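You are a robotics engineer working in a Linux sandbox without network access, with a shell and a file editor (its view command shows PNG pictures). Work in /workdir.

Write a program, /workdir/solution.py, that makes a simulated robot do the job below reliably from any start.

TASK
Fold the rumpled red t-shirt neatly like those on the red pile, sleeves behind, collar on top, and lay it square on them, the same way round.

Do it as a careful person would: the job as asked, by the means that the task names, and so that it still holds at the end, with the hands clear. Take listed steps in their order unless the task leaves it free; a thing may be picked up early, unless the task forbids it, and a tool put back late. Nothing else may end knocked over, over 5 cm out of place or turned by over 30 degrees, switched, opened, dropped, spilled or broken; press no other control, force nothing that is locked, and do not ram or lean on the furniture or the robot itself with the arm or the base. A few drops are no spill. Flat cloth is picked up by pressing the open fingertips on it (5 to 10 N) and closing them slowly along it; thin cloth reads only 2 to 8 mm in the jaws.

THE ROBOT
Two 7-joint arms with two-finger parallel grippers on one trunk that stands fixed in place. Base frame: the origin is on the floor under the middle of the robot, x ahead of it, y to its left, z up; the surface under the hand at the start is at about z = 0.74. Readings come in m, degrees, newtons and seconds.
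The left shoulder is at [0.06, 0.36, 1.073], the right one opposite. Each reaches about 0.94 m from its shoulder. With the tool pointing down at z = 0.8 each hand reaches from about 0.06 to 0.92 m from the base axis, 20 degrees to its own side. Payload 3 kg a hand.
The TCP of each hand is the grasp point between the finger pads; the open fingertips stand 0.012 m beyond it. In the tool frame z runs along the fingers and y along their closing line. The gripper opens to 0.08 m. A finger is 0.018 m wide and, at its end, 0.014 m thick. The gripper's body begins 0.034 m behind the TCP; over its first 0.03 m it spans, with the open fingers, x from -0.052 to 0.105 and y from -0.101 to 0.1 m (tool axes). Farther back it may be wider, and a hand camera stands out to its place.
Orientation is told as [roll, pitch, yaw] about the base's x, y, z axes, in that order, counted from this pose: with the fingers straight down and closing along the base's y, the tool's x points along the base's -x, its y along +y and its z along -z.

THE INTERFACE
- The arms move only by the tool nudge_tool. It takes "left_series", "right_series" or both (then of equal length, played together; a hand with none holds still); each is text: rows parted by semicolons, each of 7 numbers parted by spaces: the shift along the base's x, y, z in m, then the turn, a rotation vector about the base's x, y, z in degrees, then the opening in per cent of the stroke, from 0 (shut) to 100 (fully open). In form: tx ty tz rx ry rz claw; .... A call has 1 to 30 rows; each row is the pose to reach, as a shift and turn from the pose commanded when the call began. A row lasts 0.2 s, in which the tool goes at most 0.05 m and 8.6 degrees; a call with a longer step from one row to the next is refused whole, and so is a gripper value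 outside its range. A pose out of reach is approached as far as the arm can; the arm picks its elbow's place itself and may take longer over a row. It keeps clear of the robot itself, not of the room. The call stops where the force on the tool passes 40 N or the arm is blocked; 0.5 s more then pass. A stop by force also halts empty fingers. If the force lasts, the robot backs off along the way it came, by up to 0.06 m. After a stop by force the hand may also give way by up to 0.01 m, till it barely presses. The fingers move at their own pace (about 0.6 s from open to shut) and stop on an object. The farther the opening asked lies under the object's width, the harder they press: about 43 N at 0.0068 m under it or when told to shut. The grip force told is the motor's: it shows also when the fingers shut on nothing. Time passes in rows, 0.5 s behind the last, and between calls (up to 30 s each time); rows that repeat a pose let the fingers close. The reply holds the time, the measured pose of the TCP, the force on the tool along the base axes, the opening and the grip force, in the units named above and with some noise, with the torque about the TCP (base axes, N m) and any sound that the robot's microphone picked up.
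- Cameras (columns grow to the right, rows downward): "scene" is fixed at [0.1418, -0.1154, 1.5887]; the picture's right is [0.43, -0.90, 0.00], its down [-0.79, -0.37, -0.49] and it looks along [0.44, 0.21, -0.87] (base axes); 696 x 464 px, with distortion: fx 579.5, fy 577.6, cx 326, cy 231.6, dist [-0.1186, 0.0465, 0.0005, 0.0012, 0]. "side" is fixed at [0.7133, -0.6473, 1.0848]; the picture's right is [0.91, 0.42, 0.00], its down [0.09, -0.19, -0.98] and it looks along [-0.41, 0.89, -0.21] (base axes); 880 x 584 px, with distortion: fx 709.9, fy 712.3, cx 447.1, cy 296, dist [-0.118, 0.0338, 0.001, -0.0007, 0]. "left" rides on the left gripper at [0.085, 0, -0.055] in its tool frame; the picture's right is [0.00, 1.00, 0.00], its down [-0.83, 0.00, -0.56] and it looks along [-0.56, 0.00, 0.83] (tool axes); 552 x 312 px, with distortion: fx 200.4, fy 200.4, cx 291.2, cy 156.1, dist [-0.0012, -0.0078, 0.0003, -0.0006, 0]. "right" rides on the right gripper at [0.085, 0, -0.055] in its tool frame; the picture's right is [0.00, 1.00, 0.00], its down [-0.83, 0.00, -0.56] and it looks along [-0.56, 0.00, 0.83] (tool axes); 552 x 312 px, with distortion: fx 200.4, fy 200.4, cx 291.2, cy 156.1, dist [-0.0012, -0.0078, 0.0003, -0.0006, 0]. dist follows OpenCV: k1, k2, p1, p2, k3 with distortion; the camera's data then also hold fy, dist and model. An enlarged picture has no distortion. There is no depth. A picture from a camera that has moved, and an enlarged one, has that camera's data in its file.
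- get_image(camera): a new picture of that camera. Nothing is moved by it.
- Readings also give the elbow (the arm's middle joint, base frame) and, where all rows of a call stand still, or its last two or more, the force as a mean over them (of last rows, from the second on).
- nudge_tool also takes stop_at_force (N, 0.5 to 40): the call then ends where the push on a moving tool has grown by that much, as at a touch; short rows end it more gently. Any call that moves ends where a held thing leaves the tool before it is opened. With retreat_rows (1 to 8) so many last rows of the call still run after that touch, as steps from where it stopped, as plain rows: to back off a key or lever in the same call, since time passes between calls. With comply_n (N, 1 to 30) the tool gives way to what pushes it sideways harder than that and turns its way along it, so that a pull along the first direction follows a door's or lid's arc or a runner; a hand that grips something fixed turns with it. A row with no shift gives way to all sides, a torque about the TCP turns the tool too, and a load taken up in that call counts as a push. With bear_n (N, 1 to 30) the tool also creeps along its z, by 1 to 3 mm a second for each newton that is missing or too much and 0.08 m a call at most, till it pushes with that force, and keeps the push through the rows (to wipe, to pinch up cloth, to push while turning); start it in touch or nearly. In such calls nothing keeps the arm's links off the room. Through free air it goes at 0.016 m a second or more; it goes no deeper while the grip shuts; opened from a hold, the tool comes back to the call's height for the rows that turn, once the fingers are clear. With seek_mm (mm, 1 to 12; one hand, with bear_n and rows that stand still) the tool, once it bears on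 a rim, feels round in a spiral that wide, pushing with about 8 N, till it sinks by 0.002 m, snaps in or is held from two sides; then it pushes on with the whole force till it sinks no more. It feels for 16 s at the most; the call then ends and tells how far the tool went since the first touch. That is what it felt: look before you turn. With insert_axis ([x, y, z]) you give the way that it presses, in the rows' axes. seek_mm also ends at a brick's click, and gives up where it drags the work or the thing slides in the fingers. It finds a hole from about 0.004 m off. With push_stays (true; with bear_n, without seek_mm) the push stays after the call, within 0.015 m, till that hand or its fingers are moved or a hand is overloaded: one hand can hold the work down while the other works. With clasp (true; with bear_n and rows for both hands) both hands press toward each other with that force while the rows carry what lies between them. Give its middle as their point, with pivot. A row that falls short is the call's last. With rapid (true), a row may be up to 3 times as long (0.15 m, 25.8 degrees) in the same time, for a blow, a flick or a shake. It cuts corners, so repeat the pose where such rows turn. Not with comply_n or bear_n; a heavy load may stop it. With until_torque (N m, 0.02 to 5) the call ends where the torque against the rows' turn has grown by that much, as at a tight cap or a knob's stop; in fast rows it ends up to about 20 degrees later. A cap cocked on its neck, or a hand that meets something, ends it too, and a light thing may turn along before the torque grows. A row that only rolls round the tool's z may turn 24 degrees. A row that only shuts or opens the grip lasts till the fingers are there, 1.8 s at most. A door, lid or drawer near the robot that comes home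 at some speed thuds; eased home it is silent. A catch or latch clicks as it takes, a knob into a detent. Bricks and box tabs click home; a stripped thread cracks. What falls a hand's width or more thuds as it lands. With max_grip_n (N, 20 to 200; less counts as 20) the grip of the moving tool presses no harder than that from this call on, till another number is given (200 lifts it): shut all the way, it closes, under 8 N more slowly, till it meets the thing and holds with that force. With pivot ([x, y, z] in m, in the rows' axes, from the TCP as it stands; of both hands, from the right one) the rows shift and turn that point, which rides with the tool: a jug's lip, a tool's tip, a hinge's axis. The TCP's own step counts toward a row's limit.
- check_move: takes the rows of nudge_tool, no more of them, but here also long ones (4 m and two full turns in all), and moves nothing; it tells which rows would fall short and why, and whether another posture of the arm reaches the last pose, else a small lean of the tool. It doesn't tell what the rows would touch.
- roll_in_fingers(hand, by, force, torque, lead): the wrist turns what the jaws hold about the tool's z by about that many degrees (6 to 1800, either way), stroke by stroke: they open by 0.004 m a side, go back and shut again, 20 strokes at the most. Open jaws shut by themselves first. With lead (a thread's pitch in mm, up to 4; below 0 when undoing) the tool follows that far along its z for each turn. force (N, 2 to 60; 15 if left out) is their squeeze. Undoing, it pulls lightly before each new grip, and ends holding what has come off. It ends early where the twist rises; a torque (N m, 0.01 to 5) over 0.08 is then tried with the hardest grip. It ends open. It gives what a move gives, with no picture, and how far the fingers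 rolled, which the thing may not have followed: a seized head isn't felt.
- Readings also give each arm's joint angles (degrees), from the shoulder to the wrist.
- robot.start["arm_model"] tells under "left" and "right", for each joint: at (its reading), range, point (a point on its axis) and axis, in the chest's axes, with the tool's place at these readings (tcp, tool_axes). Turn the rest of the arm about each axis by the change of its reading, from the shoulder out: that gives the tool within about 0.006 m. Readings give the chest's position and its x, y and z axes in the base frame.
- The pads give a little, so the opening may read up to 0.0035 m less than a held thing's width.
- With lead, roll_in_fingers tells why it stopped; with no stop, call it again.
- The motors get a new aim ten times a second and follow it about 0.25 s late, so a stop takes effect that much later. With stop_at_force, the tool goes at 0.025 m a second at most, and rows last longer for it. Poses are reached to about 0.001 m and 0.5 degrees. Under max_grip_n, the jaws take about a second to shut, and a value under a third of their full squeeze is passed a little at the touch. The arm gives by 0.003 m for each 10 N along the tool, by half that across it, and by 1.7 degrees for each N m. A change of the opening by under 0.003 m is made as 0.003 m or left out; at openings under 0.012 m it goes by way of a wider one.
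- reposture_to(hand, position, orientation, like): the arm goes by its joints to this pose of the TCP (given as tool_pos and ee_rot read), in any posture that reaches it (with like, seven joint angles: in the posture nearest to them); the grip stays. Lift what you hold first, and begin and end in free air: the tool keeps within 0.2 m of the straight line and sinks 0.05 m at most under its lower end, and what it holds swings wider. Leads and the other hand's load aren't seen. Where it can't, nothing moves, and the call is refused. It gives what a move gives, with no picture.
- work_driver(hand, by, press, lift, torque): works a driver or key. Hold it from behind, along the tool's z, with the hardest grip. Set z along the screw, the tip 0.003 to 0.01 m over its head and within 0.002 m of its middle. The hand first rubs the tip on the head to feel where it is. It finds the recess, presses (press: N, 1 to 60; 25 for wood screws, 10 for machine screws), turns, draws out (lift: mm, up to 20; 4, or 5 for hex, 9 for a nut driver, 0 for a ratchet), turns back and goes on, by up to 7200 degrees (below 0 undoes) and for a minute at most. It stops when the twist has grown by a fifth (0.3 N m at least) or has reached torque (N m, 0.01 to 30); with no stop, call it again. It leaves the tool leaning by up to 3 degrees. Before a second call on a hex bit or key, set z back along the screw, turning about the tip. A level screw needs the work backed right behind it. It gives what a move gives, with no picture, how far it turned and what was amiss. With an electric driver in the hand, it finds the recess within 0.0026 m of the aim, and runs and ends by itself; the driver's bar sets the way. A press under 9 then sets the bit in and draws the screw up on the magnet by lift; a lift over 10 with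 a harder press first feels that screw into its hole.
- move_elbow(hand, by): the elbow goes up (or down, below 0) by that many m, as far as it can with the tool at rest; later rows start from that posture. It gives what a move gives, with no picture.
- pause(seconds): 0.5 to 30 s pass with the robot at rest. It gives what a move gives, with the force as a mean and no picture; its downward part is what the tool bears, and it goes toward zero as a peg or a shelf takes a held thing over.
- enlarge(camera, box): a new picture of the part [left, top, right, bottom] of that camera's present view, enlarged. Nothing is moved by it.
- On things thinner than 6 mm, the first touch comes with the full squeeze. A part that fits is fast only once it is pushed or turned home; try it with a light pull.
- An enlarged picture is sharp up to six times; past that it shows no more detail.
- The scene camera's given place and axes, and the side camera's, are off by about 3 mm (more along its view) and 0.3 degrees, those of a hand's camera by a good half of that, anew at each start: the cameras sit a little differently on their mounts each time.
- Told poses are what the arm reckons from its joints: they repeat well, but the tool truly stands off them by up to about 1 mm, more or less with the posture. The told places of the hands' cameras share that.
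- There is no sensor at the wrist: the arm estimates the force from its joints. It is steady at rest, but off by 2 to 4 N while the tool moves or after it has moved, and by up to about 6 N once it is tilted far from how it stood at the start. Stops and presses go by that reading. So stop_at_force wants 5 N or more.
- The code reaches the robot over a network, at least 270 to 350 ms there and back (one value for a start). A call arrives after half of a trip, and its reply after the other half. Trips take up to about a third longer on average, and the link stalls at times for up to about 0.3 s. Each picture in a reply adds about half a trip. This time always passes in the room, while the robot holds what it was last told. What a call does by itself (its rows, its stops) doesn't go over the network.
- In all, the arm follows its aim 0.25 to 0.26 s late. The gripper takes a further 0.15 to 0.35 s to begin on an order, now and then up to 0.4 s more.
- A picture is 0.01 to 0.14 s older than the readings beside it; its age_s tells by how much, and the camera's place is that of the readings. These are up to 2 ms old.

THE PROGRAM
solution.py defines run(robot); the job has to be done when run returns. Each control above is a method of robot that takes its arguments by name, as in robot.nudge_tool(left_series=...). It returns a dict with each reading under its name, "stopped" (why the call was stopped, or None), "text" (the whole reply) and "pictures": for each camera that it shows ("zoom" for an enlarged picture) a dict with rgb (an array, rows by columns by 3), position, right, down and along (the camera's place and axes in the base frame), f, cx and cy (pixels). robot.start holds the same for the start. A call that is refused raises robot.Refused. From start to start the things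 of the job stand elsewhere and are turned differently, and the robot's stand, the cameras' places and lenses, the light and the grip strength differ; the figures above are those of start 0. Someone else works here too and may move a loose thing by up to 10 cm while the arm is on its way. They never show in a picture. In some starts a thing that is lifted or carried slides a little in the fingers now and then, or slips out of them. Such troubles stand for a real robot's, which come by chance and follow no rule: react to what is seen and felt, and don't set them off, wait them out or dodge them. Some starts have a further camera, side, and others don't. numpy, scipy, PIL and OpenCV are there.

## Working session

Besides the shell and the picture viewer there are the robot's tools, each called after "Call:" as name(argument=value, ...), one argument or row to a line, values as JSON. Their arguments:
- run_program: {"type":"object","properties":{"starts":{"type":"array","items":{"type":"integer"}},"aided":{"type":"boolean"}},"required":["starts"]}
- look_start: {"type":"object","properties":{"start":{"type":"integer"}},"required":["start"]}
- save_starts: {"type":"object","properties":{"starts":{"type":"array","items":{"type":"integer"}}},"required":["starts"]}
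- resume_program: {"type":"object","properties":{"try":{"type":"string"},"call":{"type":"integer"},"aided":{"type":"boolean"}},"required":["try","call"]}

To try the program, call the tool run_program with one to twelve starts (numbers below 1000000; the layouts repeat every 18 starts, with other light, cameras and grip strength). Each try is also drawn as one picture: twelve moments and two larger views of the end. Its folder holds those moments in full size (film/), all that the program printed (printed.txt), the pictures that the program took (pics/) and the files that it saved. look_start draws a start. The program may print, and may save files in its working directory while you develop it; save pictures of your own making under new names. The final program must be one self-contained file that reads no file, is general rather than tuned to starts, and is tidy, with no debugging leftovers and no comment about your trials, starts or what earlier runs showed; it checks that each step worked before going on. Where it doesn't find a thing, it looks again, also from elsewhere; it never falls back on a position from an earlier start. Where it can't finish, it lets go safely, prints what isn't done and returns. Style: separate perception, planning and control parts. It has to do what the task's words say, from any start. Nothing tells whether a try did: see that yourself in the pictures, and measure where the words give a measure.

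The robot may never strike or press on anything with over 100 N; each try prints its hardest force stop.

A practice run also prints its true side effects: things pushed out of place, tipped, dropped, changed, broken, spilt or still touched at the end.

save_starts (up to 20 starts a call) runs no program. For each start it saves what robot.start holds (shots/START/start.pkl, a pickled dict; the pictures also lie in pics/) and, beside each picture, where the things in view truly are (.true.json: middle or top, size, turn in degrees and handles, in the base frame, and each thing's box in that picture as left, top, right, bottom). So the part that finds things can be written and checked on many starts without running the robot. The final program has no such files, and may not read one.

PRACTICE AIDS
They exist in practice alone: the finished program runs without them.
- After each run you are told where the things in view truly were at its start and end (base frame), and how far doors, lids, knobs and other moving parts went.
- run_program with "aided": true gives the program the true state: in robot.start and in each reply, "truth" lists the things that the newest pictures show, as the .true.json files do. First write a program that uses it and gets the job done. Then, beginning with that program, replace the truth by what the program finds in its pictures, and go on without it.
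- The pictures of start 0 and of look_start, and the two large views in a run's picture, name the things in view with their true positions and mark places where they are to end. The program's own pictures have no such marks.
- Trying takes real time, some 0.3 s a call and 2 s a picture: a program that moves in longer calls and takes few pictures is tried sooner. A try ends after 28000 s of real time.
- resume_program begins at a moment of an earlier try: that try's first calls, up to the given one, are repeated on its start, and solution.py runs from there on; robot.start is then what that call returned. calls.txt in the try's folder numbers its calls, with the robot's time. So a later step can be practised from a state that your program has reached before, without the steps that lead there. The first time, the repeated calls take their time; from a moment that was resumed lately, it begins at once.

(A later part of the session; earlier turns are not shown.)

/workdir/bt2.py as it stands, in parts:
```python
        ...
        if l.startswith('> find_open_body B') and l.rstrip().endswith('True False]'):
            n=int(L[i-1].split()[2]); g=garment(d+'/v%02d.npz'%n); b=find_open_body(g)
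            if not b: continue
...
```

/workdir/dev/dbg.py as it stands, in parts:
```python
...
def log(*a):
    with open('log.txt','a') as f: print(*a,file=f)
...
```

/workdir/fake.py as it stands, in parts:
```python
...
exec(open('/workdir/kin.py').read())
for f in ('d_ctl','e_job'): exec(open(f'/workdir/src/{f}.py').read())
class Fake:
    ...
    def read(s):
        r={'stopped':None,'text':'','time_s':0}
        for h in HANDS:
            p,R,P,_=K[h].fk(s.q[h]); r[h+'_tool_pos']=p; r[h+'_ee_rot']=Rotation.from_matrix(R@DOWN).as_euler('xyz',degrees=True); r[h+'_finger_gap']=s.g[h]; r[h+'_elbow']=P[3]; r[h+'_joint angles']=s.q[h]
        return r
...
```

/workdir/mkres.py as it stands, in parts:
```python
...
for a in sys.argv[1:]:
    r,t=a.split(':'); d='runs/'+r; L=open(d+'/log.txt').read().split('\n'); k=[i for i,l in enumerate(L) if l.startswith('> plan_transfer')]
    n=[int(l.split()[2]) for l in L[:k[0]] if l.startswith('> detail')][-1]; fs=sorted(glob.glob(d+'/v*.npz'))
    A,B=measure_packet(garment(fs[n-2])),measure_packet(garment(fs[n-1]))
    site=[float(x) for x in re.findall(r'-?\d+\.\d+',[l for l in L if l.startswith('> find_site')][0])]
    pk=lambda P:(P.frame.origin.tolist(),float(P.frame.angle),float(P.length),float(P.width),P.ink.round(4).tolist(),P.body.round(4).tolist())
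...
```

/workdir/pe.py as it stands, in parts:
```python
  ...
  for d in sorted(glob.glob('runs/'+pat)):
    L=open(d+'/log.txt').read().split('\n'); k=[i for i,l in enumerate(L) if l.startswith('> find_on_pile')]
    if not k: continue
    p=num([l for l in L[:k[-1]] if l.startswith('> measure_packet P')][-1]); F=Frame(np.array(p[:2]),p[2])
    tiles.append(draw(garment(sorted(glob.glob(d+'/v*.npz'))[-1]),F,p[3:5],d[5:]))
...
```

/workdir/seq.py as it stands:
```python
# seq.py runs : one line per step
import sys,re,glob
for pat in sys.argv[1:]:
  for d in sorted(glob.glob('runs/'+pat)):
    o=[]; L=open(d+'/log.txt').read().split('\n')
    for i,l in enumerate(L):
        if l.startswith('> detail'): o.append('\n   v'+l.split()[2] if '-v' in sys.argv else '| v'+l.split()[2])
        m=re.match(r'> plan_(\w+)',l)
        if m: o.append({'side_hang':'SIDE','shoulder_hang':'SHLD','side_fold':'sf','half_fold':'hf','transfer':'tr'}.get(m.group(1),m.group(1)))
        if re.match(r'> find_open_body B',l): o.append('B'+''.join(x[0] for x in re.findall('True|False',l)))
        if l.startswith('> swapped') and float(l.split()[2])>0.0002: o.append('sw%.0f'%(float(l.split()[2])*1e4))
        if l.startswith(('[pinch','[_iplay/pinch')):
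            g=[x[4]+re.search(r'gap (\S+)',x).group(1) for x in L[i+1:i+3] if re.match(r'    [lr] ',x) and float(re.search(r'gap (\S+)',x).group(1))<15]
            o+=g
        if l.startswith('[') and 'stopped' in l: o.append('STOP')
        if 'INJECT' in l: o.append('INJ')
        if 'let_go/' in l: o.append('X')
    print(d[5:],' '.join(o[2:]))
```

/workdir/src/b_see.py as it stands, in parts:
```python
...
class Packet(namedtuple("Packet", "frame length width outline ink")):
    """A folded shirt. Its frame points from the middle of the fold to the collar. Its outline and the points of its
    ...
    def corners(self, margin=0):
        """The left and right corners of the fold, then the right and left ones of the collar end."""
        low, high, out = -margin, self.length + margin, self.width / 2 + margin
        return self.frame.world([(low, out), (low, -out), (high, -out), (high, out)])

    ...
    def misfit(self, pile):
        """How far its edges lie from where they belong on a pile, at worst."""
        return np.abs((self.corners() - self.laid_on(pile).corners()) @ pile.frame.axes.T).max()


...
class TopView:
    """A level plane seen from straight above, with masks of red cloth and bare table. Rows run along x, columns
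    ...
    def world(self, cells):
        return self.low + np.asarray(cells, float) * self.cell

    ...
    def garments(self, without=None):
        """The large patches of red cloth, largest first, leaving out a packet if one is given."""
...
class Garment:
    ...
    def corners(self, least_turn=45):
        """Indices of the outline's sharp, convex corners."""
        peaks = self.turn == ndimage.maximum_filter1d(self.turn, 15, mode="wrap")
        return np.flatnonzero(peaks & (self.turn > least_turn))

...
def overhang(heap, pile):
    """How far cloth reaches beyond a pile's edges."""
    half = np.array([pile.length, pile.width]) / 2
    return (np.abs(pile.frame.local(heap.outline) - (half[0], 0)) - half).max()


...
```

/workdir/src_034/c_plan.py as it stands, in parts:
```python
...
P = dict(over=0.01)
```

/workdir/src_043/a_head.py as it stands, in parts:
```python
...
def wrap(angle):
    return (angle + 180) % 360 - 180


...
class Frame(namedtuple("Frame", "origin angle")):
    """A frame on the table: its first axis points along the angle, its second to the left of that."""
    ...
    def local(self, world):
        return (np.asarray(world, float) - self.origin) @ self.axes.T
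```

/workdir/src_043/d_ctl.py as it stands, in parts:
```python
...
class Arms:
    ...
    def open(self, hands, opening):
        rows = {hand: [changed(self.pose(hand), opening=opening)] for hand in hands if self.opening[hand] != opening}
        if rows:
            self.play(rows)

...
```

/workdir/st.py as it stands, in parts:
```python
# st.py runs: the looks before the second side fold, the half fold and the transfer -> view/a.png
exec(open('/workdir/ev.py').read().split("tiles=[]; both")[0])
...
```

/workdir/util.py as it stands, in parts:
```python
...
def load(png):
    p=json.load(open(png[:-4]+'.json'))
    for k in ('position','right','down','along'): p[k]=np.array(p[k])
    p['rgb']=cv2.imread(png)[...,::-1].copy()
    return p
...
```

Call:
run_program(
  starts=[421,439,457,423,427,420,415,414,418,416,412,410],
  aided=false,
)

```text
start 421: the program ran to its end; ended at 1958 s after 878 calls; force stops 0; side effects: none; picture: runs/045_start421/film.png
truly, at the start (base frame, m): red t-shirt middle [0.682, 0.0, 0.756], its own corners (two of the hem, then the upper outer ends) [[0.611, -0.052, 0.742], [0.79, -0.113, 0.752], [0.766, -0.01, 0.749], [0.7, 0.111, 0.741]], the middle of its top edge [0.769, -0.04, 0.747], 36% lying open; folded red t-shirt middle [0.777, 0.395, 0.77], turned -74.0 degrees; folded red t-shirt middle [0.781, 0.405, 0.75], turned -76.0 degrees; red clamp bar middle [0.672, -0.447, 0.758], turned 0.0 degrees; bar rest middle [0.672, -0.475, 0.746], turned -90.0 degrees
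truly, at the end (base frame, m): red t-shirt middle [0.764, 0.394, 0.794], its own corners (two of the hem, then the upper outer ends) [[0.821, 0.448, 0.8], [0.848, 0.372, 0.79], [0.795, 0.375, 0.786], [0.773, 0.431, 0.8]], the middle of its top edge [0.849, 0.425, 0.782], 29% lying open
Letting go to look again: a move fell short.
Letting go to look again: the left hand holds no cloth.
Letting go to look again: the left arm finds no way: it found no way there; nothing moved.
Letting go to look again: the left arm finds no way: it found no way there; nothing moved.
Letting go to look again: the left arm finds no way: it found no way there; nothing moved.
The shirt lies folded on the pile.

start 439: the program ran to its end; ended at 1095 s after 519 calls; force stops 0; side effects: none; picture: runs/045_start439/film.png
truly, at the start (base frame, m): red t-shirt middle [0.682, 0.0, 0.756], its own corners (two of the hem, then the upper outer ends) [[0.611, -0.053, 0.742], [0.79, -0.113, 0.752], [0.766, -0.011, 0.749], [0.7, 0.111, 0.741]], the middle of its top edge [0.769, -0.04, 0.747], 36% lying open; red clamp bar middle [0.672, -0.447, 0.758], turned 0.0 degrees; bar rest middle [0.672, -0.475, 0.746], turned -90.0 degrees; cork strip middle [0.672, -0.503, 0.755], turned 0.0 degrees; folded red t-shirt middle [0.777, 0.394, 0.77], turned -74.0 degrees; folded red t-shirt middle [0.781, 0.405, 0.75], turned -77.0 degrees
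truly, at the end (base frame, m): red t-shirt middle [0.765, 0.402, 0.793], its own corners (two of the hem, then the upper outer ends) [[0.825, 0.406, 0.788], [0.856, 0.387, 0.789], [0.79, 0.448, 0.796], [0.795, 0.387, 0.786]], the middle of its top edge [0.853, 0.438, 0.785], 29% lying open
Letting go to look again: a move fell short.
Letting go to look again: the left arm finds no way: it found no way there; nothing moved.
first placement: ok
The shirt lies folded on the pile.

start 457: the program ran to its end; ended at 550 s after 270 calls; force stops 0; side effects: none; picture: runs/045_start457/film.png
truly, at the start (base frame, m): red t-shirt middle [0.682, 0.0, 0.756], its own corners (two of the hem, then the upper outer ends) [[0.611, -0.052, 0.742], [0.79, -0.113, 0.752], [0.766, -0.01, 0.749], [0.7, 0.111, 0.741]], the middle of its top edge [0.769, -0.04, 0.747], 36% lying open; red clamp bar middle [0.672, -0.447, 0.758], turned 0.0 degrees; bar rest middle [0.672, -0.475, 0.746], turned -90.0 degrees; cork strip middle [0.672, -0.503, 0.755], turned 0.0 degrees; folded red t-shirt middle [0.777, 0.395, 0.77], turned -74.0 degrees; folded red t-shirt middle [0.781, 0.405, 0.75], turned -76.0 degrees
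truly, at the end (base frame, m): red t-shirt middle [0.773, 0.393, 0.794], its own corners (two of the hem, then the upper outer ends) [[0.797, 0.391, 0.787], [0.83, 0.379, 0.791], [0.821, 0.388, 0.791], [0.771, 0.464, 0.796]], the middle of its top edge [0.879, 0.415, 0.773], 28% lying open
first placement: ok
The shirt lies folded on the pile.

start 423: the program ran to its end; ended at 595 s after 296 calls; force stops 1, the hardest at 40 N; side effects: none; picture: runs/045_start423/film.png
truly, at the start (base frame, m): red t-shirt middle [0.552, 0.112, 0.756], its own corners (two of the hem, then the upper outer ends) [[0.492, 0.046, 0.742], [0.679, 0.02, 0.752], [0.637, 0.117, 0.749], [0.549, 0.224, 0.741]], the middle of its top edge [0.645, 0.088, 0.747], 36% lying open; folded red t-shirt middle [0.653, 0.429, 0.77], turned -60.0 degrees; folded red t-shirt middle [0.654, 0.436, 0.75], turned -63.0 degrees; red clamp bar middle [0.572, -0.347, 0.758], turned 0.0 degrees; bar rest middle [0.572, -0.375, 0.746], turned -90.0 degrees; cork strip middle [0.572, -0.403, 0.755], turned 0.0 degrees
truly, at the end (base frame, m): red t-shirt middle [0.646, 0.425, 0.793], its own corners (two of the hem, then the upper outer ends) [[0.713, 0.5, 0.79], [0.734, 0.436, 0.788], [0.662, 0.435, 0.801], [0.632, 0.426, 0.785]], the middle of its top edge [0.726, 0.473, 0.788], 26% lying open; red clamp bar middle [0.572, -0.347, 0.758], turned 0.0 degrees; cork strip middle [0.572, -0.403, 0.755], turned 0.0 degrees; bar rest middle [0.572, -0.375, 0.746], turned -90.0 degrees
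Letting go to look again: a move was stopped: stopped in row 3 (right hand): the force on the tool passed its limit at 40 N (the readings are from after the stop); the commanded pose is now the measured one.
first placement: ok
The shirt lies folded on the pile.

start 427: the program ran to its end; ended at 644 s after 328 calls; force stops 0; side effects: none; picture: runs/045_start427/film.png
truly, at the start (base frame, m): red t-shirt middle [0.604, -0.023, 0.756], its own corners (two of the hem, then the upper outer ends) [[0.527, -0.067, 0.742], [0.696, -0.15, 0.752], [0.686, -0.045, 0.749], [0.636, 0.084, 0.741]], the middle of its top edge [0.685, -0.074, 0.747], 36% lying open; folded red t-shirt middle [0.568, 0.385, 0.77], turned -63.0 degrees; folded red t-shirt middle [0.569, 0.393, 0.75], turned -65.0 degrees; red clamp bar middle [0.522, -0.447, 0.758], turned 0.0 degrees
truly, at the end (base frame, m): red t-shirt middle [0.561, 0.391, 0.794], its own corners (two of the hem, then the upper outer ends) [[0.635, 0.446, 0.795], [0.648, 0.403, 0.79], [0.555, 0.423, 0.797], [0.535, 0.403, 0.793]], the middle of its top edge [0.634, 0.443, 0.797], 26% lying open; folded red t-shirt middle [0.565, 0.386, 0.77], turned -61.0 degrees; red clamp bar middle [0.522, -0.447, 0.758], turned 0.0 degrees; folded red t-shirt middle [0.569, 0.393, 0.75], turned -65.0 degrees
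first placement: ok
The shirt lies folded on the pile.

start 420: the program ran to its end; ended at 756 s after 372 calls; force stops 0; side effects: none; picture: runs/045_start420/film.png
truly, at the start (base frame, m): red t-shirt middle [0.509, -0.001, 0.756], its own corners (two of the hem, then the upper outer ends) [[0.451, -0.069, 0.742], [0.639, -0.089, 0.752], [0.593, 0.006, 0.749], [0.503, 0.11, 0.741]], the middle of its top edge [0.602, -0.022, 0.747], 37% lying open; folded red t-shirt middle [0.554, 0.351, 0.77], turned -59.0 degrees; folded red t-shirt middle [0.554, 0.357, 0.75], turned -61.0 degrees; red clamp bar middle [0.472, -0.447, 0.758], turned 0.0 degrees; bar rest middle [0.472, -0.475, 0.746], turned -90.0 degrees; cork strip middle [0.472, -0.503, 0.755], turned 0.0 degrees
truly, at the end (base frame, m): red t-shirt middle [0.549, 0.342, 0.792], its own corners (two of the hem, then the upper outer ends) [[0.615, 0.395, 0.789], [0.642, 0.334, 0.789], [0.542, 0.382, 0.793], [0.588, 0.338, 0.786]], the middle of its top edge [0.635, 0.383, 0.786], 30% lying open; folded red t-shirt middle [0.554, 0.353, 0.77], turned -58.0 degrees; red clamp bar middle [0.472, -0.447, 0.758], turned 0.0 degrees; folded red t-shirt middle [0.554, 0.357, 0.75], turned -61.0 degrees; bar rest middle [0.472, -0.475, 0.746], turned -90.0 degrees; cork strip middle [0.472, -0.503, 0.755], turned 0.0 degrees
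Letting go to look again: a move fell short.
Letting go to look again: the left arm finds no way: it found no way there; nothing moved.
The shirt lies folded on the pile.

start 415: the program ran to its end; ended at 642 s after 327 calls; force stops 0; side effects: none; picture: runs/045_start415/film.png
truly, at the start (base frame, m): red t-shirt middle [0.604, 0.049, 0.756], its own corners (two of the hem, then the upper outer ends) [[0.549, -0.022, 0.742], [0.738, -0.031, 0.752], [0.688, 0.061, 0.749], [0.591, 0.16, 0.741]], the middle of its top edge [0.698, 0.033, 0.747], 36% lying open; folded red t-shirt middle [0.585, 0.383, 0.77], turned -72.0 degrees; folded red t-shirt middle [0.588, 0.394, 0.75], turned -74.0 degrees; red clamp bar middle [0.522, -0.447, 0.758], turned 0.0 degrees; bar rest middle [0.522, -0.475, 0.746], turned -90.0 degrees; cork strip middle [0.522, -0.503, 0.755], turned 0.0 degrees
truly, at the end (base frame, m): red t-shirt middle [0.581, 0.376, 0.793], its own corners (two of the hem, then the upper outer ends) [[0.656, 0.439, 0.794], [0.662, 0.379, 0.79], [0.595, 0.397, 0.789], [0.573, 0.353, 0.788]], the middle of its top edge [0.676, 0.395, 0.785], 28% lying open; folded red t-shirt middle [0.584, 0.383, 0.77], turned -71.0 degrees; red clamp bar middle [0.522, -0.447, 0.758], turned 0.0 degrees; folded red t-shirt middle [0.588, 0.394, 0.75], turned -74.0 degrees
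first placement: ok
The shirt lies folded on the pile.

start 414: the program ran to its end; ended at 673 s after 357 calls; force stops 1, the hardest at 41 N; side effects: none; picture: runs/045_start414/film.png
truly, at the start (base frame, m): red t-shirt middle [0.508, -0.003, 0.756], its own corners (two of the hem, then the upper outer ends) [[0.432, -0.048, 0.742], [0.603, -0.127, 0.752], [0.59, -0.022, 0.749], [0.538, 0.106, 0.741]], the middle of its top edge [0.59, -0.052, 0.747], 36% lying open; folded red t-shirt middle [0.607, 0.269, 0.77], turned -88.0 degrees; folded red t-shirt middle [0.613, 0.274, 0.75], turned -90.0 degrees; red clamp bar middle [0.522, -0.497, 0.758], turned 0.0 degrees; bar rest middle [0.522, -0.525, 0.746], turned -90.0 degrees; cork strip middle [0.522, -0.553, 0.755], turned 0.0 degrees
truly, at the end (base frame, m): red t-shirt middle [0.592, 0.272, 0.792], its own corners (two of the hem, then the upper outer ends) [[0.674, 0.301, 0.79], [0.676, 0.226, 0.789], [0.599, 0.281, 0.8], [0.634, 0.255, 0.786]], the middle of its top edge [0.692, 0.278, 0.787], 30% lying open; folded red t-shirt middle [0.603, 0.271, 0.77], turned -84.0 degrees
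first placement: ok
Letting go to look again: a move was stopped: stopped in row 2 (right hand): the force on the tool passed its limit at 41 N (the readings are from after the stop); the commanded pose is now the measured one.
Letting go to look again: the left arm finds no way: it found no way there; nothing moved.
Letting go to look again: the shirt shows no corners to lift it by.
Letting go to look again: the left arm finds no way: it found no way there; nothing moved.
The shirt lies folded on the pile.

start 418: the program ran to its end; ended at 290 s after 150 calls; force stops 0; side effects: none; picture: runs/045_start418/film.png
truly, at the start (base frame, m): red t-shirt middle [0.504, 0.09, 0.756], its own corners (two of the hem, then the upper outer ends) [[0.42, 0.062, 0.742], [0.571, -0.052, 0.752], [0.581, 0.053, 0.749], [0.556, 0.189, 0.741]], the middle of its top edge [0.574, 0.025, 0.747], 36% lying open; folded red t-shirt middle [0.507, 0.34, 0.77], turned -127.0 degrees; folded red t-shirt middle [0.507, 0.344, 0.75], turned -130.0 degrees; red clamp bar middle [0.472, -0.397, 0.758], turned 0.0 degrees; bar rest middle [0.472, -0.425, 0.746], turned -90.0 degrees; cork strip middle [0.472, -0.453, 0.755], turned 0.0 degrees
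truly, at the end (base frame, m): red t-shirt middle [0.496, 0.354, 0.792], its own corners (two of the hem, then the upper outer ends) [[0.576, 0.345, 0.79], [0.54, 0.291, 0.789], [0.516, 0.364, 0.794], [0.518, 0.313, 0.789]], the middle of its top edge [0.57, 0.285, 0.782], 30% lying open; folded red t-shirt middle [0.506, 0.34, 0.77], turned -127.0 degrees; red clamp bar middle [0.472, -0.397, 0.758], turned 0.0 degrees; folded red t-shirt middle [0.507, 0.344, 0.75], turned -130.0 degrees; cork strip middle [0.472, -0.453, 0.755], turned 0.0 degrees; bar rest middle [0.472, -0.425, 0.746], turned -90.0 degrees
first placement: ok
Letting go to look again: a move was stopped: stopped in row 1 (left hand): the arm was blocked (forearm on something outside); the commanded pose is now the measured one.
The shirt lies folded on the pile.

start 416: the program ran to its end; ended at 546 s after 290 calls; force stops 0; side effects: none; picture: runs/045_start416/film.png
truly, at the start (base frame, m): red t-shirt middle [0.566, -0.026, 0.756], its own corners (two of the hem, then the upper outer ends) [[0.521, -0.103, 0.742], [0.709, -0.089, 0.752], [0.648, -0.004, 0.749], [0.54, 0.083, 0.741]], the middle of its top edge [0.662, -0.03, 0.747], 36% lying open; folded red t-shirt middle [0.608, 0.283, 0.77], turned -114.0 degrees; folded red t-shirt middle [0.611, 0.285, 0.75], turned -116.0 degrees; red clamp bar middle [0.522, -0.497, 0.758], turned 0.0 degrees; bar rest middle [0.522, -0.525, 0.746], turned -90.0 degrees; cork strip middle [0.522, -0.553, 0.755], turned 0.0 degrees
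truly, at the end (base frame, m): red t-shirt middle [0.602, 0.28, 0.793], its own corners (two of the hem, then the upper outer ends) [[0.693, 0.266, 0.791], [0.658, 0.22, 0.79], [0.62, 0.28, 0.788], [0.631, 0.303, 0.793]], the middle of its top edge [0.688, 0.239, 0.789], 29% lying open; folded red t-shirt middle [0.608, 0.283, 0.77], turned -114.0 degrees
first placement: ok
Letting go to look again: the left arm finds no way: it found no way there; nothing moved.
The shirt lies folded on the pile.

start 412: the program ran to its end; ended at 758 s after 373 calls; force stops 0; side effects: none; picture: runs/045_start412/film.png
truly, at the start (base frame, m): red t-shirt middle [0.576, 0.01, 0.756], its own corners (two of the hem, then the upper outer ends) [[0.51, -0.049, 0.742], [0.693, -0.093, 0.752], [0.66, 0.007, 0.749], [0.584, 0.122, 0.741]], the middle of its top edge [0.666, -0.022, 0.747], 36% lying open; folded red t-shirt middle [0.462, 0.214, 0.77], turned -79.0 degrees; folded red t-shirt middle [0.466, 0.223, 0.75], turned -82.0 degrees; red clamp bar middle [0.522, -0.497, 0.758], turned 0.0 degrees; bar rest middle [0.522, -0.525, 0.746], turned -90.0 degrees
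truly, at the end (base frame, m): red t-shirt middle [0.445, 0.205, 0.793], its own corners (two of the hem, then the upper outer ends) [[0.53, 0.245, 0.788], [0.536, 0.169, 0.791], [0.446, 0.189, 0.79], [0.472, 0.19, 0.785]], the middle of its top edge [0.54, 0.205, 0.788], 28% lying open; folded red t-shirt middle [0.462, 0.214, 0.77], turned -79.0 degrees; folded red t-shirt middle [0.466, 0.223, 0.75], turned -82.0 degrees
Letting go to look again: the left arm finds no way: it found no way there; nothing moved.
Letting go to look again: the left arm finds no way: it found no way there; nothing moved.
Letting go to look again: the left arm finds no way: it found no way there; nothing moved.
The shirt lies folded on the pile.

start 410: the program ran to its end; ended at 629 s after 309 calls; force stops 0; side effects: none; picture: runs/045_start410/film.png
truly, at the start (base frame, m): red t-shirt middle [0.569, 0.0, 0.756], its own corners (two of the hem, then the upper outer ends) [[0.499, -0.053, 0.742], [0.678, -0.112, 0.752], [0.653, -0.01, 0.749], [0.586, 0.111, 0.741]], the middle of its top edge [0.656, -0.039, 0.747], 36% lying open; folded red t-shirt middle [0.457, 0.339, 0.77], turned -83.0 degrees; folded red t-shirt middle [0.463, 0.347, 0.75], turned -85.0 degrees; red clamp bar middle [0.522, -0.497, 0.758], turned 0.0 degrees
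truly, at the end (base frame, m): red t-shirt middle [0.457, 0.335, 0.794], its own corners (two of the hem, then the upper outer ends) [[0.553, 0.366, 0.792], [0.542, 0.322, 0.793], [0.485, 0.34, 0.8], [0.442, 0.334, 0.793]], the middle of its top edge [0.549, 0.344, 0.795], 27% lying open; folded red t-shirt middle [0.457, 0.339, 0.77], turned -83.0 degrees; folded red t-shirt middle [0.463, 0.347, 0.75], turned -85.0 degrees
first placement: ok
Letting go to look again: a move was stopped: stopped in row 22 (right hand): the arm was blocked; the commanded pose is now the measured one.
The shirt lies folded on the pile.
```

```bash
cd /workdir; cat > hv2.py <<'E'
# hv2.py runs: every look at a packet or the heap of dev runs -> view/a.png
import sys,glob,re
for f in ('a_head','b_see','c_plan'): exec(open(f'/workdir/src/{f}.py').read())
def garment(f):
    z=np.load(f); v=TopView.__new__(TopView); v.low=z['low']; v.cell=0.001; v.rgb=z['rgb'].astype(np.float32); v.red=z['red']; v.table=z['table']; return max(v.garments(),key=lambda g:g.area)
num=lambda l:[float(x) for x in re.findall(r'-?\d+\.\d+',l)]
def draw(g,F,box,t,E=None):
    S=640; a,b=np.meshgrid(np.arange(0.245,-0.045,-1/S),np.arange(0.135,-0.135,-1/S),indexing='ij'); w=F.world(np.stack([a,b],-1))
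    rgb=g.view.rgb*(190/np.percentile(g.view.rgb[g.mask,0],80)); c=((w-g.view.low)*1000).astype(np.float32)
    im=np.clip(cv2.remap(rgb,c[...,1],c[...,0],cv2.INTER_CUBIC),0,255).astype(np.uint8)
    px=lambda l:np.stack([(0.135-l[:,1])*S,(0.245-l[:,0])*S],1).astype(np.int32)
    for p in px(np.array([(0,-.085),(0,.085),(.189,.085),(.189,-.085)])): cv2.drawMarker(im,tuple(map(int,p)),(0,255,255),0,7)
    if E: 
        for p in px(F.local(E.corners())): cv2.circle(im,tuple(map(int,p)),2,(255,255,0),-1)
    cv2.putText(im,t,(2,10),0,.36,(255,255,255)); return im
tiles=[]
for pat in sys.argv[1:]:
  for d in sorted(glob.glob('runs/'+pat)):
    L=[l for l in open(d+'/log.txt').read().split('\n') if l.startswith('> ')]; n=0; packs=[]; B=None; new=False; done=set()
    for i,l in enumerate(L):
        if l.startswith('> detail'): n=int(l.split()[2])
        if l.startswith('> measure_packet P') and n>1:
            p=num(l); P=Packet(Frame(np.array(p[:2]),p[2]),p[3],p[4],0,0); packs.append((n,P))
            nxt=[x for x in L[i+1:i+4] if x.startswith('> plan')]
            if not L[i+1].startswith('> plan_transfer'):
                ok=bool(nxt) and nxt[0].startswith('> plan_transfer')
                tiles.append(draw(garment(d+'/v%02d.npz'%n),P.frame,0,'%s v%d %s %.0fx%.0f'%(d[14:],n,'pk' if ok else 'REJ',p[3]*1e3,p[4]*1e3)))
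            else: B=P
        if l.startswith('> find_on_pile') and n not in done:
            done.add(n); p=num(l); E=Packet(Frame(np.array(p[:2]),p[2]),p[3],p[4],0,0); g=garment(d+'/v%02d.npz'%n)
            act=[x.split()[1][5:]+('-' if 'None' in x[:22] else '') for x in L[i+1:i+3] if x.startswith('> plan')]
            tiles.append(draw(g,B.frame,0,'a%.0f m%.0f o%.0f %s'%(wrap(E.frame.angle-B.frame.angle),E.misfit(B)*1e3,overhang(g,B)*1e3,' '.join(act)),E))
C=11; tiles+=[tiles[0]*0]*(-len(tiles)%C if len(tiles)>C else 0)
cv2.imwrite('view/a.png',np.vstack([np.hstack(tiles[i:i+C]) for i in range(0,len(tiles),C)])[...,::-1])
E
python3 hv2.py '045_*'; python3 seq.py '045_*' | cut -c1-400
```

```text
045_start410 SIDE l2.4 r2.4 | v3 SHLD l2.4 r2.4 | v4 BTT sf l2.0 r2.2 | v5 sf l1.8 r2.4 | v6 hf l2.4 r3.2 | v7 | v8 tr l5.6 | v9 take_off l6.4 | v10 | v11 SIDE l2.4 r4.2 STOP X X | v12 SIDE l2.0 r2.4 | v13 SIDE l4.4 r2.4 | v14 SIDE l2.0 r2.6 | v15 BFF SHLD l2.4 r2.0 | v16 BTT sf l2.0 r2.4 | v17 sf l2.2 r2.4 | v18 hf l4.4 r3.2 | v19 | v20 tr l5.6 | v21 tug
045_start412 SIDE l2.0 r2.0 | v3 SHLD l2.4 r2.4 | v4 BTF SHLD l2.4 r2.4 | v5 BTT sf l2.4 r2.4 | v6 sf l2.0 r2.0 | v7 hf l2.0 r5.4 | v8 | v9 tr l5.4 | v10 tug l5.4 | v11 tug take_off l7.8 | v12 | v13 SIDE X | v14 SIDE SIDE X | v15 SIDE SIDE SIDE l2.0 r5.8 | v16 SIDE X | v17 SIDE SIDE l1.7 r4.8 | v18 SIDE l2.7 r4.4 | v19 SIDE l2.4 r3.1 | v20 SHLD l2.0 r2.7 | v21 BTF SHLD l2.0 r3.1 | v22 BTT sf l2.4 
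045_start414 SIDE l2.3 r2.7 | v3 SHLD l2.3 r2.9 | v4 BTT sf l2.3 r2.3 | v5 sf l2.3 r2.3 | v6 hf l2.0 r4.0 | v7 | v8 tr l4.8 | v9 tug take_off l2.0 | v10 | v11 SIDE l2.0 r4.6 STOP | v12 SIDE X | v13 SIDE SIDE SIDE | v14 SIDE l3.0 r5.7 | v15 SIDE X | v16 SIDE SIDE l2.3 r2.6 | v17 SIDE l4.9 r2.3 | v18 SIDE l3.0 r3.2 | v19 SHLD l2.3 r2.9 | v20 BTT sf l2.3 r2.3 | v21 sf l2.0 r2.2 | v22 hf l2.5 r3.2 | v
045_start415 SIDE l2.0 r3.1 | v3 SHLD l2.3 r2.3 | v4 BTF SHLD l2.3 r3.1 | v5 BTF SHLD l2.3 r3.1 | v6 BTT sf l2.0 r2.7 | v7 sf l2.3 r2.7 | v8 hf l3.1 r2.0 | v9 | v10 tr l7.0 | v11 take_off l6.6 | v12 | v13 SIDE l2.0 r3.9 | v14 SIDE l2.7 r2.7 | v15 SHLD l2.3 r2.3 | v16 BFF SIDE l2.3 r2.7 | v17 BFF SHLD l2.3 r2.3 | v18 BTT sf l2.7 r3.1 | v19 sf l2.3 r2.3 | v20 hf l2.7 r2.3 | v21 | v22 tr l5.5 | v23
045_start416 SIDE l2.4 r2.8 | v3 SHLD l2.4 r2.4 | v4 BTT sf l2.2 r3.2 | v5 sf l2.2 r2.4 | v6 hf l2.8 r3.4 | v7 | v8 tr l6.6 | v9 take_off l7.2 | v10 | v11 SIDE X | v12 SIDE l1.8 r2.2 | v13 SIDE l2.4 r2.8 | v14 SHLD l3.2 r2.4 | v15 BTF SHLD l3.2 r2.6 | v16 BTT sf l2.6 r2.6 | v17 sf l2.4 r2.2 | v18 hf l2.8 r4.2 | v19 | v20 tr l6.8 | v21
045_start418 SIDE l2.5 r3.0 | v3 SHLD l2.5 r3.0 | v4 BTF SHLD l2.4 r3.1 | v5 BTT sf l2.9 r3.2 | v6 sf l1.8 r2.2 | v7 hf l3.3 r2.3 | v8 | v9 tr l5.9 | v10 take_off STOP | v11
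045_start420 SIDE l1.8 r2.3 | v3 SHLD l2.7 r2.2 | v4 BTT sf l2.5 r2.3 | v5 sf l2.2 r2.0 | v6 hf l1.8 r6.5 | v7 | v8 tr l5.4 | v9 tug take_off l2.5 | v10 | v11 SIDE l1.4 r2.9 l2.3 | v12 SIDE l2.2 r4.0 | v13 SIDE l2.2 r2.7 | v14 SIDE SIDE l5.4 r2.3 | v15 SIDE l3.1 r2.7 | v16 SIDE l2.0 r2.3 | v17 SIDE X | v18 SIDE SIDE l4.1 r2.3 | v19 SHLD l2.2 r2.3 | v20 BTT sf l2.2 r2.3 | v21 sf l1.6 r2.2 | v22 hf 
045_start421 SIDE l2.5 r2.5 | v3 SHLD l2.2 r2.5 | v4 BTF sf l2.5 r2.5 | v5 sf l2.0 r2.2 | v6 hf l5.3 r6.2 | v7 SIDE l3.6 r3.4 | v8 SIDE l3.9 r2.0 | v9 SIDE l2.5 r2.5 | v10 BTF SIDE l2.5 r3.4 | v11 BTT SHLD l2.0 r2.2 | v12 BTT sf l2.0 r2.8 | v13 sf l2.0 r2.2 | v14 hf l4.5 r7.3 X X | v15 | v16 tr l9.0 | v17 tug take_off l2.8 | v18 | v19 SIDE l0.0 r3.1 l0.0 l0.0 X X | v20 SIDE SIDE l1.7 r4.2 | v21 SI
045_start423 SIDE l2.4 r2.9 | v3 SHLD l2.2 r2.4 | v4 BTF SHLD l2.4 r3.3 | v5 BTT sf l2.2 r2.4 | v6 sf l3.1 r2.4 STOP X X | v7 sf l3.1 r2.4 | v8 hf l2.4 r3.1 | v9 | v10 tr l4.8 | v11 take_off l5.5 | v12 | v13 SIDE l2.0 r3.5 | v14 SIDE l3.5 r2.4 | v15 BTF SHLD l2.2 r3.1 | v16 BTT sf l2.2 r2.6 | v17 sf l2.4 r3.3 | v18 hf l2.9 r4.4 | v19 | v20 tr l5.5 | v21
045_start427 SIDE l1.9 r2.5 | v3 SHLD l3.2 r2.3 | v4 BFF SIDE l3.4 r3.0 | v5 BFF SHLD l2.5 r2.3 | v6 BTT sf l2.5 r2.3 | v7 sf l5.1 r3.0 | v8 hf l0.0 r2.3 l6.1 | v9 | v10 tr l5.1 | v11 take_off l4.7 | v12 | v13 SIDE l3.4 r2.3 | v14 SIDE l4.6 r3.0 | v15 SIDE l2.5 r2.5 | v16 BFF SHLD l2.3 r2.7 | v17 BTT sf l2.3 r2.5 | v18 sf l2.7 r2.9 | v19 hf l2.1 r3.4 | v20 | v21 tr l5.5 | v22
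045_start439 SIDE l2.5 r2.9 | v3 SHLD l2.9 r2.5 | v4 BTT sf l2.5 r2.9 | v5 sf l2.2 r2.9 | v6 hf l2.5 r5.0 | v7 SIDE l3.6 r4.0 | v8 SIDE l2.9 r0.0 r1.8 | v9 SIDE l2.5 r2.2 | v10 SIDE l2.5 r2.9 | v11 SHLD l2.2 r2.2 | v12 BFF SIDE l2.5 r2.2 | v13 BFF SHLD l2.9 r2.2 | v14 SIDE X | v15 SHLD l2.9 r3.2 | v16 BFF SIDE l3.2 r2.9 | v17 BTF SHLD l3.2 r2.9 | v18 BTT sf l2.5 r2.2 | v19 sf l2.5 r2.5 | v20 hf l1
045_start457 SIDE l2.8 r3.4 | v3 SHLD l2.4 r2.2 | v4 BTT sf l2.0 r2.2 | v5 sf l1.8 r2.8 | v6 hf l3.6 r6.6 | v7 | v8 tr l7.1 | v9 take_off l5.5 | v10 | v11 SIDE l0.0 r3.9 l2.5 | v12 SIDE l2.5 r3.2 | v13 BTT SHLD l2.4 r2.9 | v14 BTT sf l2.4 r2.4 | v15 sf l2.2 r2.8 | v16 hf l3.4 r6.9 | v17 | v18 tr l6.7 | v19
```

View /workdir/view/a.png

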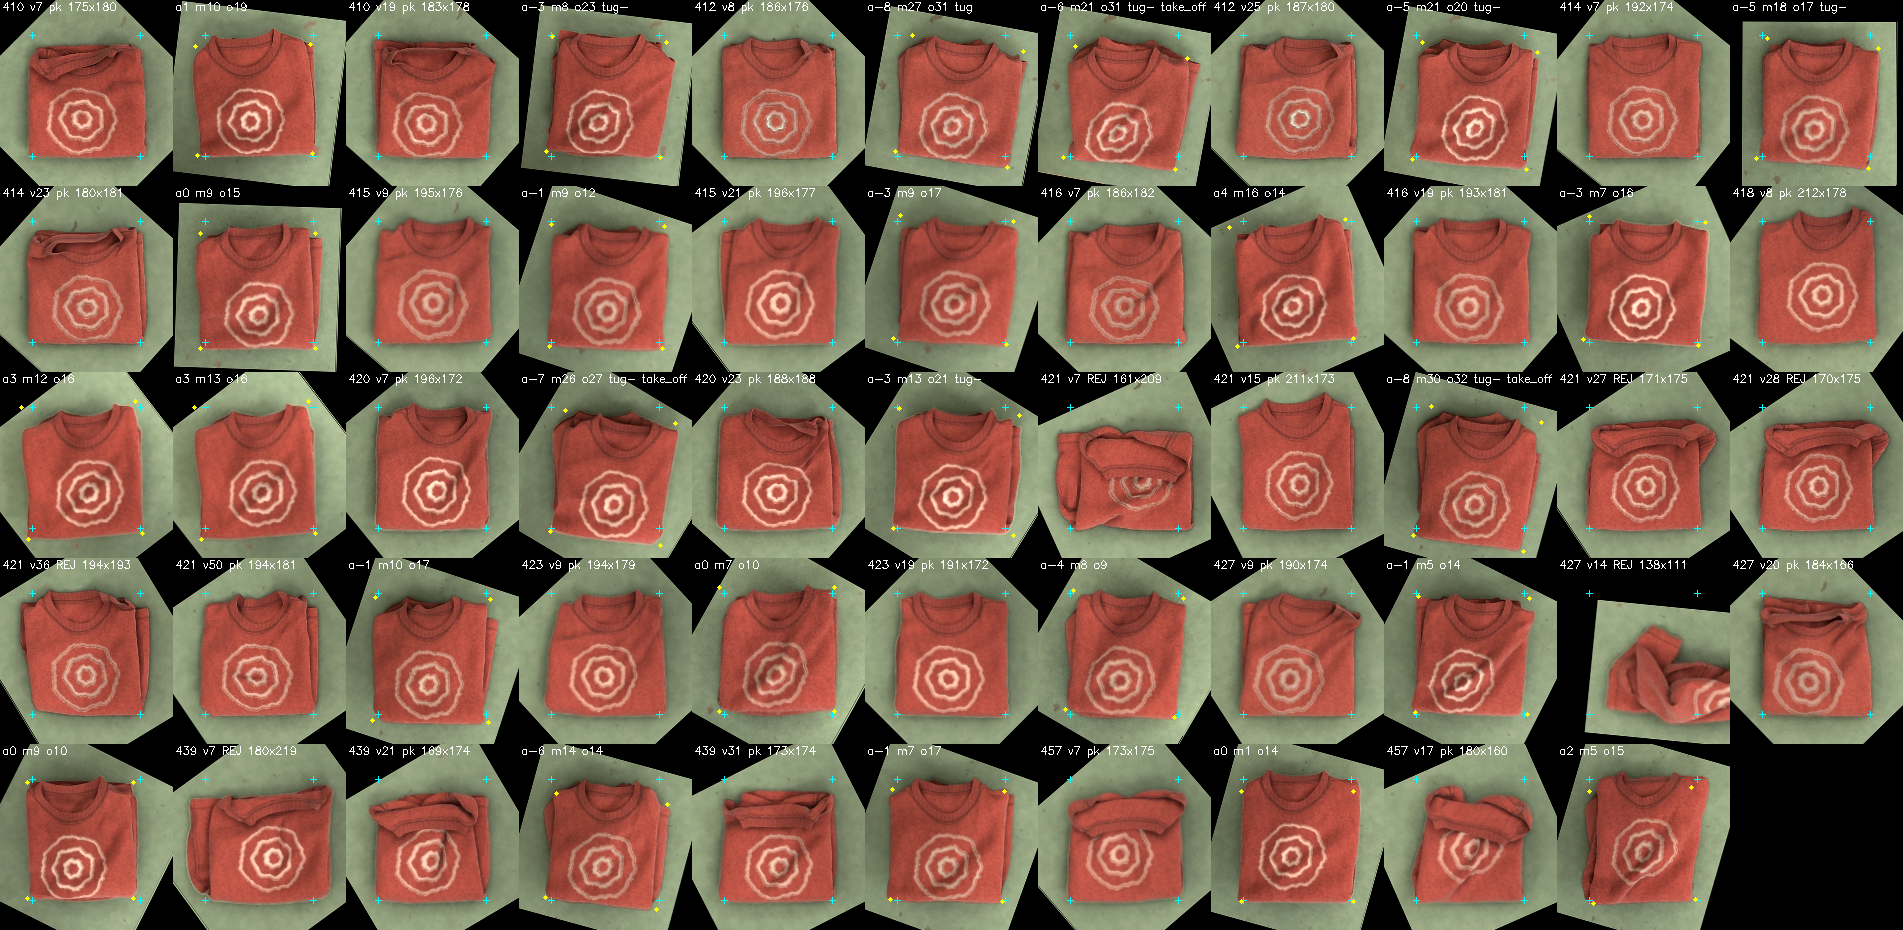

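```bash
cd /workdir && for r in 423 414 418 410; do echo "== $r"; grep -n -B9 -A3 "stopped in" runs/045_start$r/log.txt | head -16 | cut -c1-210; done
```

```text
== 423
162-[go] t=171.3 real=694 
163-    l 0.669 0.236 0.848 | -45 10 -11 | F -2 -0 2 | gap 36.3 | el 0.28 0.31 1.31 | q 12 28 -0 120 23 22 -54
164-[open/take] t=172.8 real=696 
165-    l 0.669 0.236 0.849 | -45 10 -11 | F -2 -0 2 | gap 33.2 | el 0.28 0.31 1.31 | q 12 28 -0 120 23 22 -54
166-    r 0.800 0.002 0.848 | 165 19 -5 | F 0 -2 -0 | gap 33.4 | el 0.33 -0.19 1.15 | q 36 62 -13 61 -4 44 -131
167-> swapped 0.00000
168-[pinch/take] t=175.2 real=704 
169-    l 0.670 0.236 0.758 | -45 11 -11 | F -2 0 2 | gap 33.2 | el 0.32 0.31 1.26 | q 8 40 4 116 26 13 -58
170-    r 0.799 0.002 0.758 | 165 19 -5 | F 2 -2 -2 | gap 33.4 | el 0.34 -0.19 1.09 | q 34 73 -12 54 -5 40 -130
171:[pinch/take] t=176.9 real=717 stopped in row 3 (right hand): the force on the tool passed its limit at 40 N (the readings are from after the stop); the commanded pose is now the measured one
172-    l 0.669 0.236 0.757 | -45 11 -11 | F -2 0 2 | gap 3.1 | el 0.32 0.31 1.26 | q 8 40 4 116 26 12 -58
173-    r 0.802 0.002 0.755 | 165 19 -5 | F 0 -0 -1 | gap 2.4 | el 0.34 -0.19 1.08 | q 34 74 -12 51 -5 41 -130
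174-    !! ['stops so far: 1, the hardest at 40 N']
== 414
254-[pinch/take] t=266.1 real=1160 
255-    l 0.629 -0.022 0.759 | -218 -8 6 | F 0 -4 6 | gap 2.0 | el 0.34 0.23 1.18 | q 20 56 18 80 -19 57 -174
256-    r 0.508 -0.145 0.758 | 30 13 8 | F -1 3 7 | gap 4.6 | el 0.26 -0.25 1.30 | q 25 31 9 139 49 -7 -47
257-[hang_and_lay] t=271.5 real=1218 
258-    l 0.359 -0.070 1.206 | -70 0 -1 | F 7 -21 -4 | gap 2.0 | el 0.07 0.32 1.40 | q 31 -8 22 107 4 79 -18
259-    r 0.427 -0.254 1.159 | 110 -0 0 | F -7 20 4 | gap 4.2 | el 0.02 -0.51 1.36 | q 58 -40 -33 136 -20 79 -75
260-[hang_and_lay] t=273.5 real=1235 
261-    l 0.355 -0.059 1.209 | -70 0 -1 | F 12 -38 -7 | gap 2.0 | el 0.06 0.32 1.40 | q 31 -10 22 109 4 80 -18
262-    r 0.432 -0.266 1.162 | 110 -0 1 | F -12 36 8 | gap 4.2 | el 0.02 -0.51 1.36 | q 57 -40 -34 135 -20 80 -77
263:[hang_and_lay] t=274.7 real=1247 stopped in row 2 (right hand): the force on the tool passed its limit at 41 N (the readings are from after the stop); the commanded pose is now the measured one
264-    l 0.355 -0.063 1.193 | -70 1 -1 | F 7 -20 -4 | gap 2.0 | el 0.06 0.32 1.40 | q 31 -10 22 111 4 77 -18
265-    r 0.430 -0.262 1.147 | 111 -1 1 | F -6 19 3 | gap 4.2 | el 0.02 -0.51 1.36 | q 57 -39 -34 137 -20 78 -77
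266-    !! ['stops so far: 1, the hardest at 41 N']
== 418
246-> find_on_pile P[F[(0.424 0.409) -34.4] 0.2066 0.1781 (0.003 -0.091 0.005 -0.092 0.007 -0.092 0.009 -0.093) (0.033 -0.050 0.033 -0.049 0.032 -0.049 0.039 -0.053)]
247-> FORCED None
248-> find_on_pile P[F[(0.424 0.409) -34.4] 0.2066 0.1781 (0.003 -0.091 0.005 -0.092 0.007 -0.092 0.009 -0.093) (0.033 -0.050 0.033 -0.049 0.032 -0.049 0.039 -0.053)]
249-> plan_take_off M[{l:(0.392 0.342 0.807 -169.399 1.976 -10.560 42.000)} {l:l[(0.395 0.321 0.850 -169.399 0.000 -0.000 0.000) (0.406 0.256 0.900 -169.399 0.000 -0.000 0.000) (0.436 0.083 0.840 -169.399 0.000
250-[go] t=268.1 real=1086 
251-    l 0.480 0.338 0.896 | -169 2 -11 | F 1 1 0 | gap 80.0 | el 0.13 0.37 1.39 | q 29 -4 -27 153 19 29 -184
252-[open/take] t=269.8 real=1088 
253-    l 0.480 0.338 0.897 | -169 2 -11 | F 2 1 0 | gap 34.1 | el 0.12 0.37 1.39 | q 29 -4 -27 153 18 29 -184
254-> swapped 0.00000
255:[pinch/take] t=274.2 real=1094 stopped in row 1 (left hand): the arm was blocked (forearm on something outside); the commanded pose is now the measured one
256-    l 0.479 0.338 0.896 | -169 2 -10 | F 0 0 -0 | gap 34.1 | el 0.12 0.52 1.35 | q 82 -29 -89 152 -36 34 -145
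257-    !! ['the left forearm leant on something, up to 42 N', 'hardest press of base, trunk or arm so far: 39 N', 'stops so far: 1']
258-[open/let_go] t=278.8 real=1098 
== 410
253-[pinch/take] t=277.6 real=1194 
254-    l 0.503 0.130 0.760 | -214 -8 5 | F -1 -2 7 | gap 2.4 | el 0.27 0.27 1.30 | q 20 30 7 128 -9 31 -180
255-    r 0.399 0.012 0.761 | 50 10 12 | F 0 1 7 | gap 4.2 | el 0.21 -0.18 1.30 | q 48 30 6 139 38 -6 -35
256-[hang_and_lay] t=282.9 real=1256 
257-    l 0.364 -0.038 1.207 | -70 0 -1 | F 4 -15 -4 | gap 2.4 | el 0.04 0.33 1.40 | q 23 -13 26 112 7 79 -22
258-    r 0.424 -0.204 1.160 | 110 -0 0 | F -4 15 2 | gap 4.0 | el 0.05 -0.51 1.36 | q 67 -38 -35 134 -21 79 -68
259-[hang_and_lay] t=284.9 real=1276 
260-    l 0.360 -0.028 1.210 | -70 0 -0 | F 9 -24 -6 | gap 1.8 | el 0.04 0.33 1.40 | q 23 -15 26 113 7 80 -23
261-    r 0.429 -0.215 1.161 | 110 -0 -0 | F -11 26 5 | gap 4.0 | el 0.05 -0.51 1.36 | q 68 -38 -36 134 -22 80 -69
262:[hang_and_lay] t=290.1 real=1324 stopped in row 22 (right hand): the arm was blocked; the commanded pose is now the measured one
263-    l 0.701 0.089 0.801 | -70 -0 -0 | F -0 -22 1 | gap 1.8 | el 0.34 0.28 1.23 | q 13 47 11 90 -11 44 -41
264-    r 0.706 -0.113 0.790 | 109 -0 0 | F -2 22 -2 | gap 4.0 | el 0.29 -0.16 1.20 | q 50 55 -35 89 39 49 -110
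265-    !! ['the left forearm leant on something, up to 36 N', 'hardest press of base, trunk or arm so far: 36 N', 'stops so far: 1']
```

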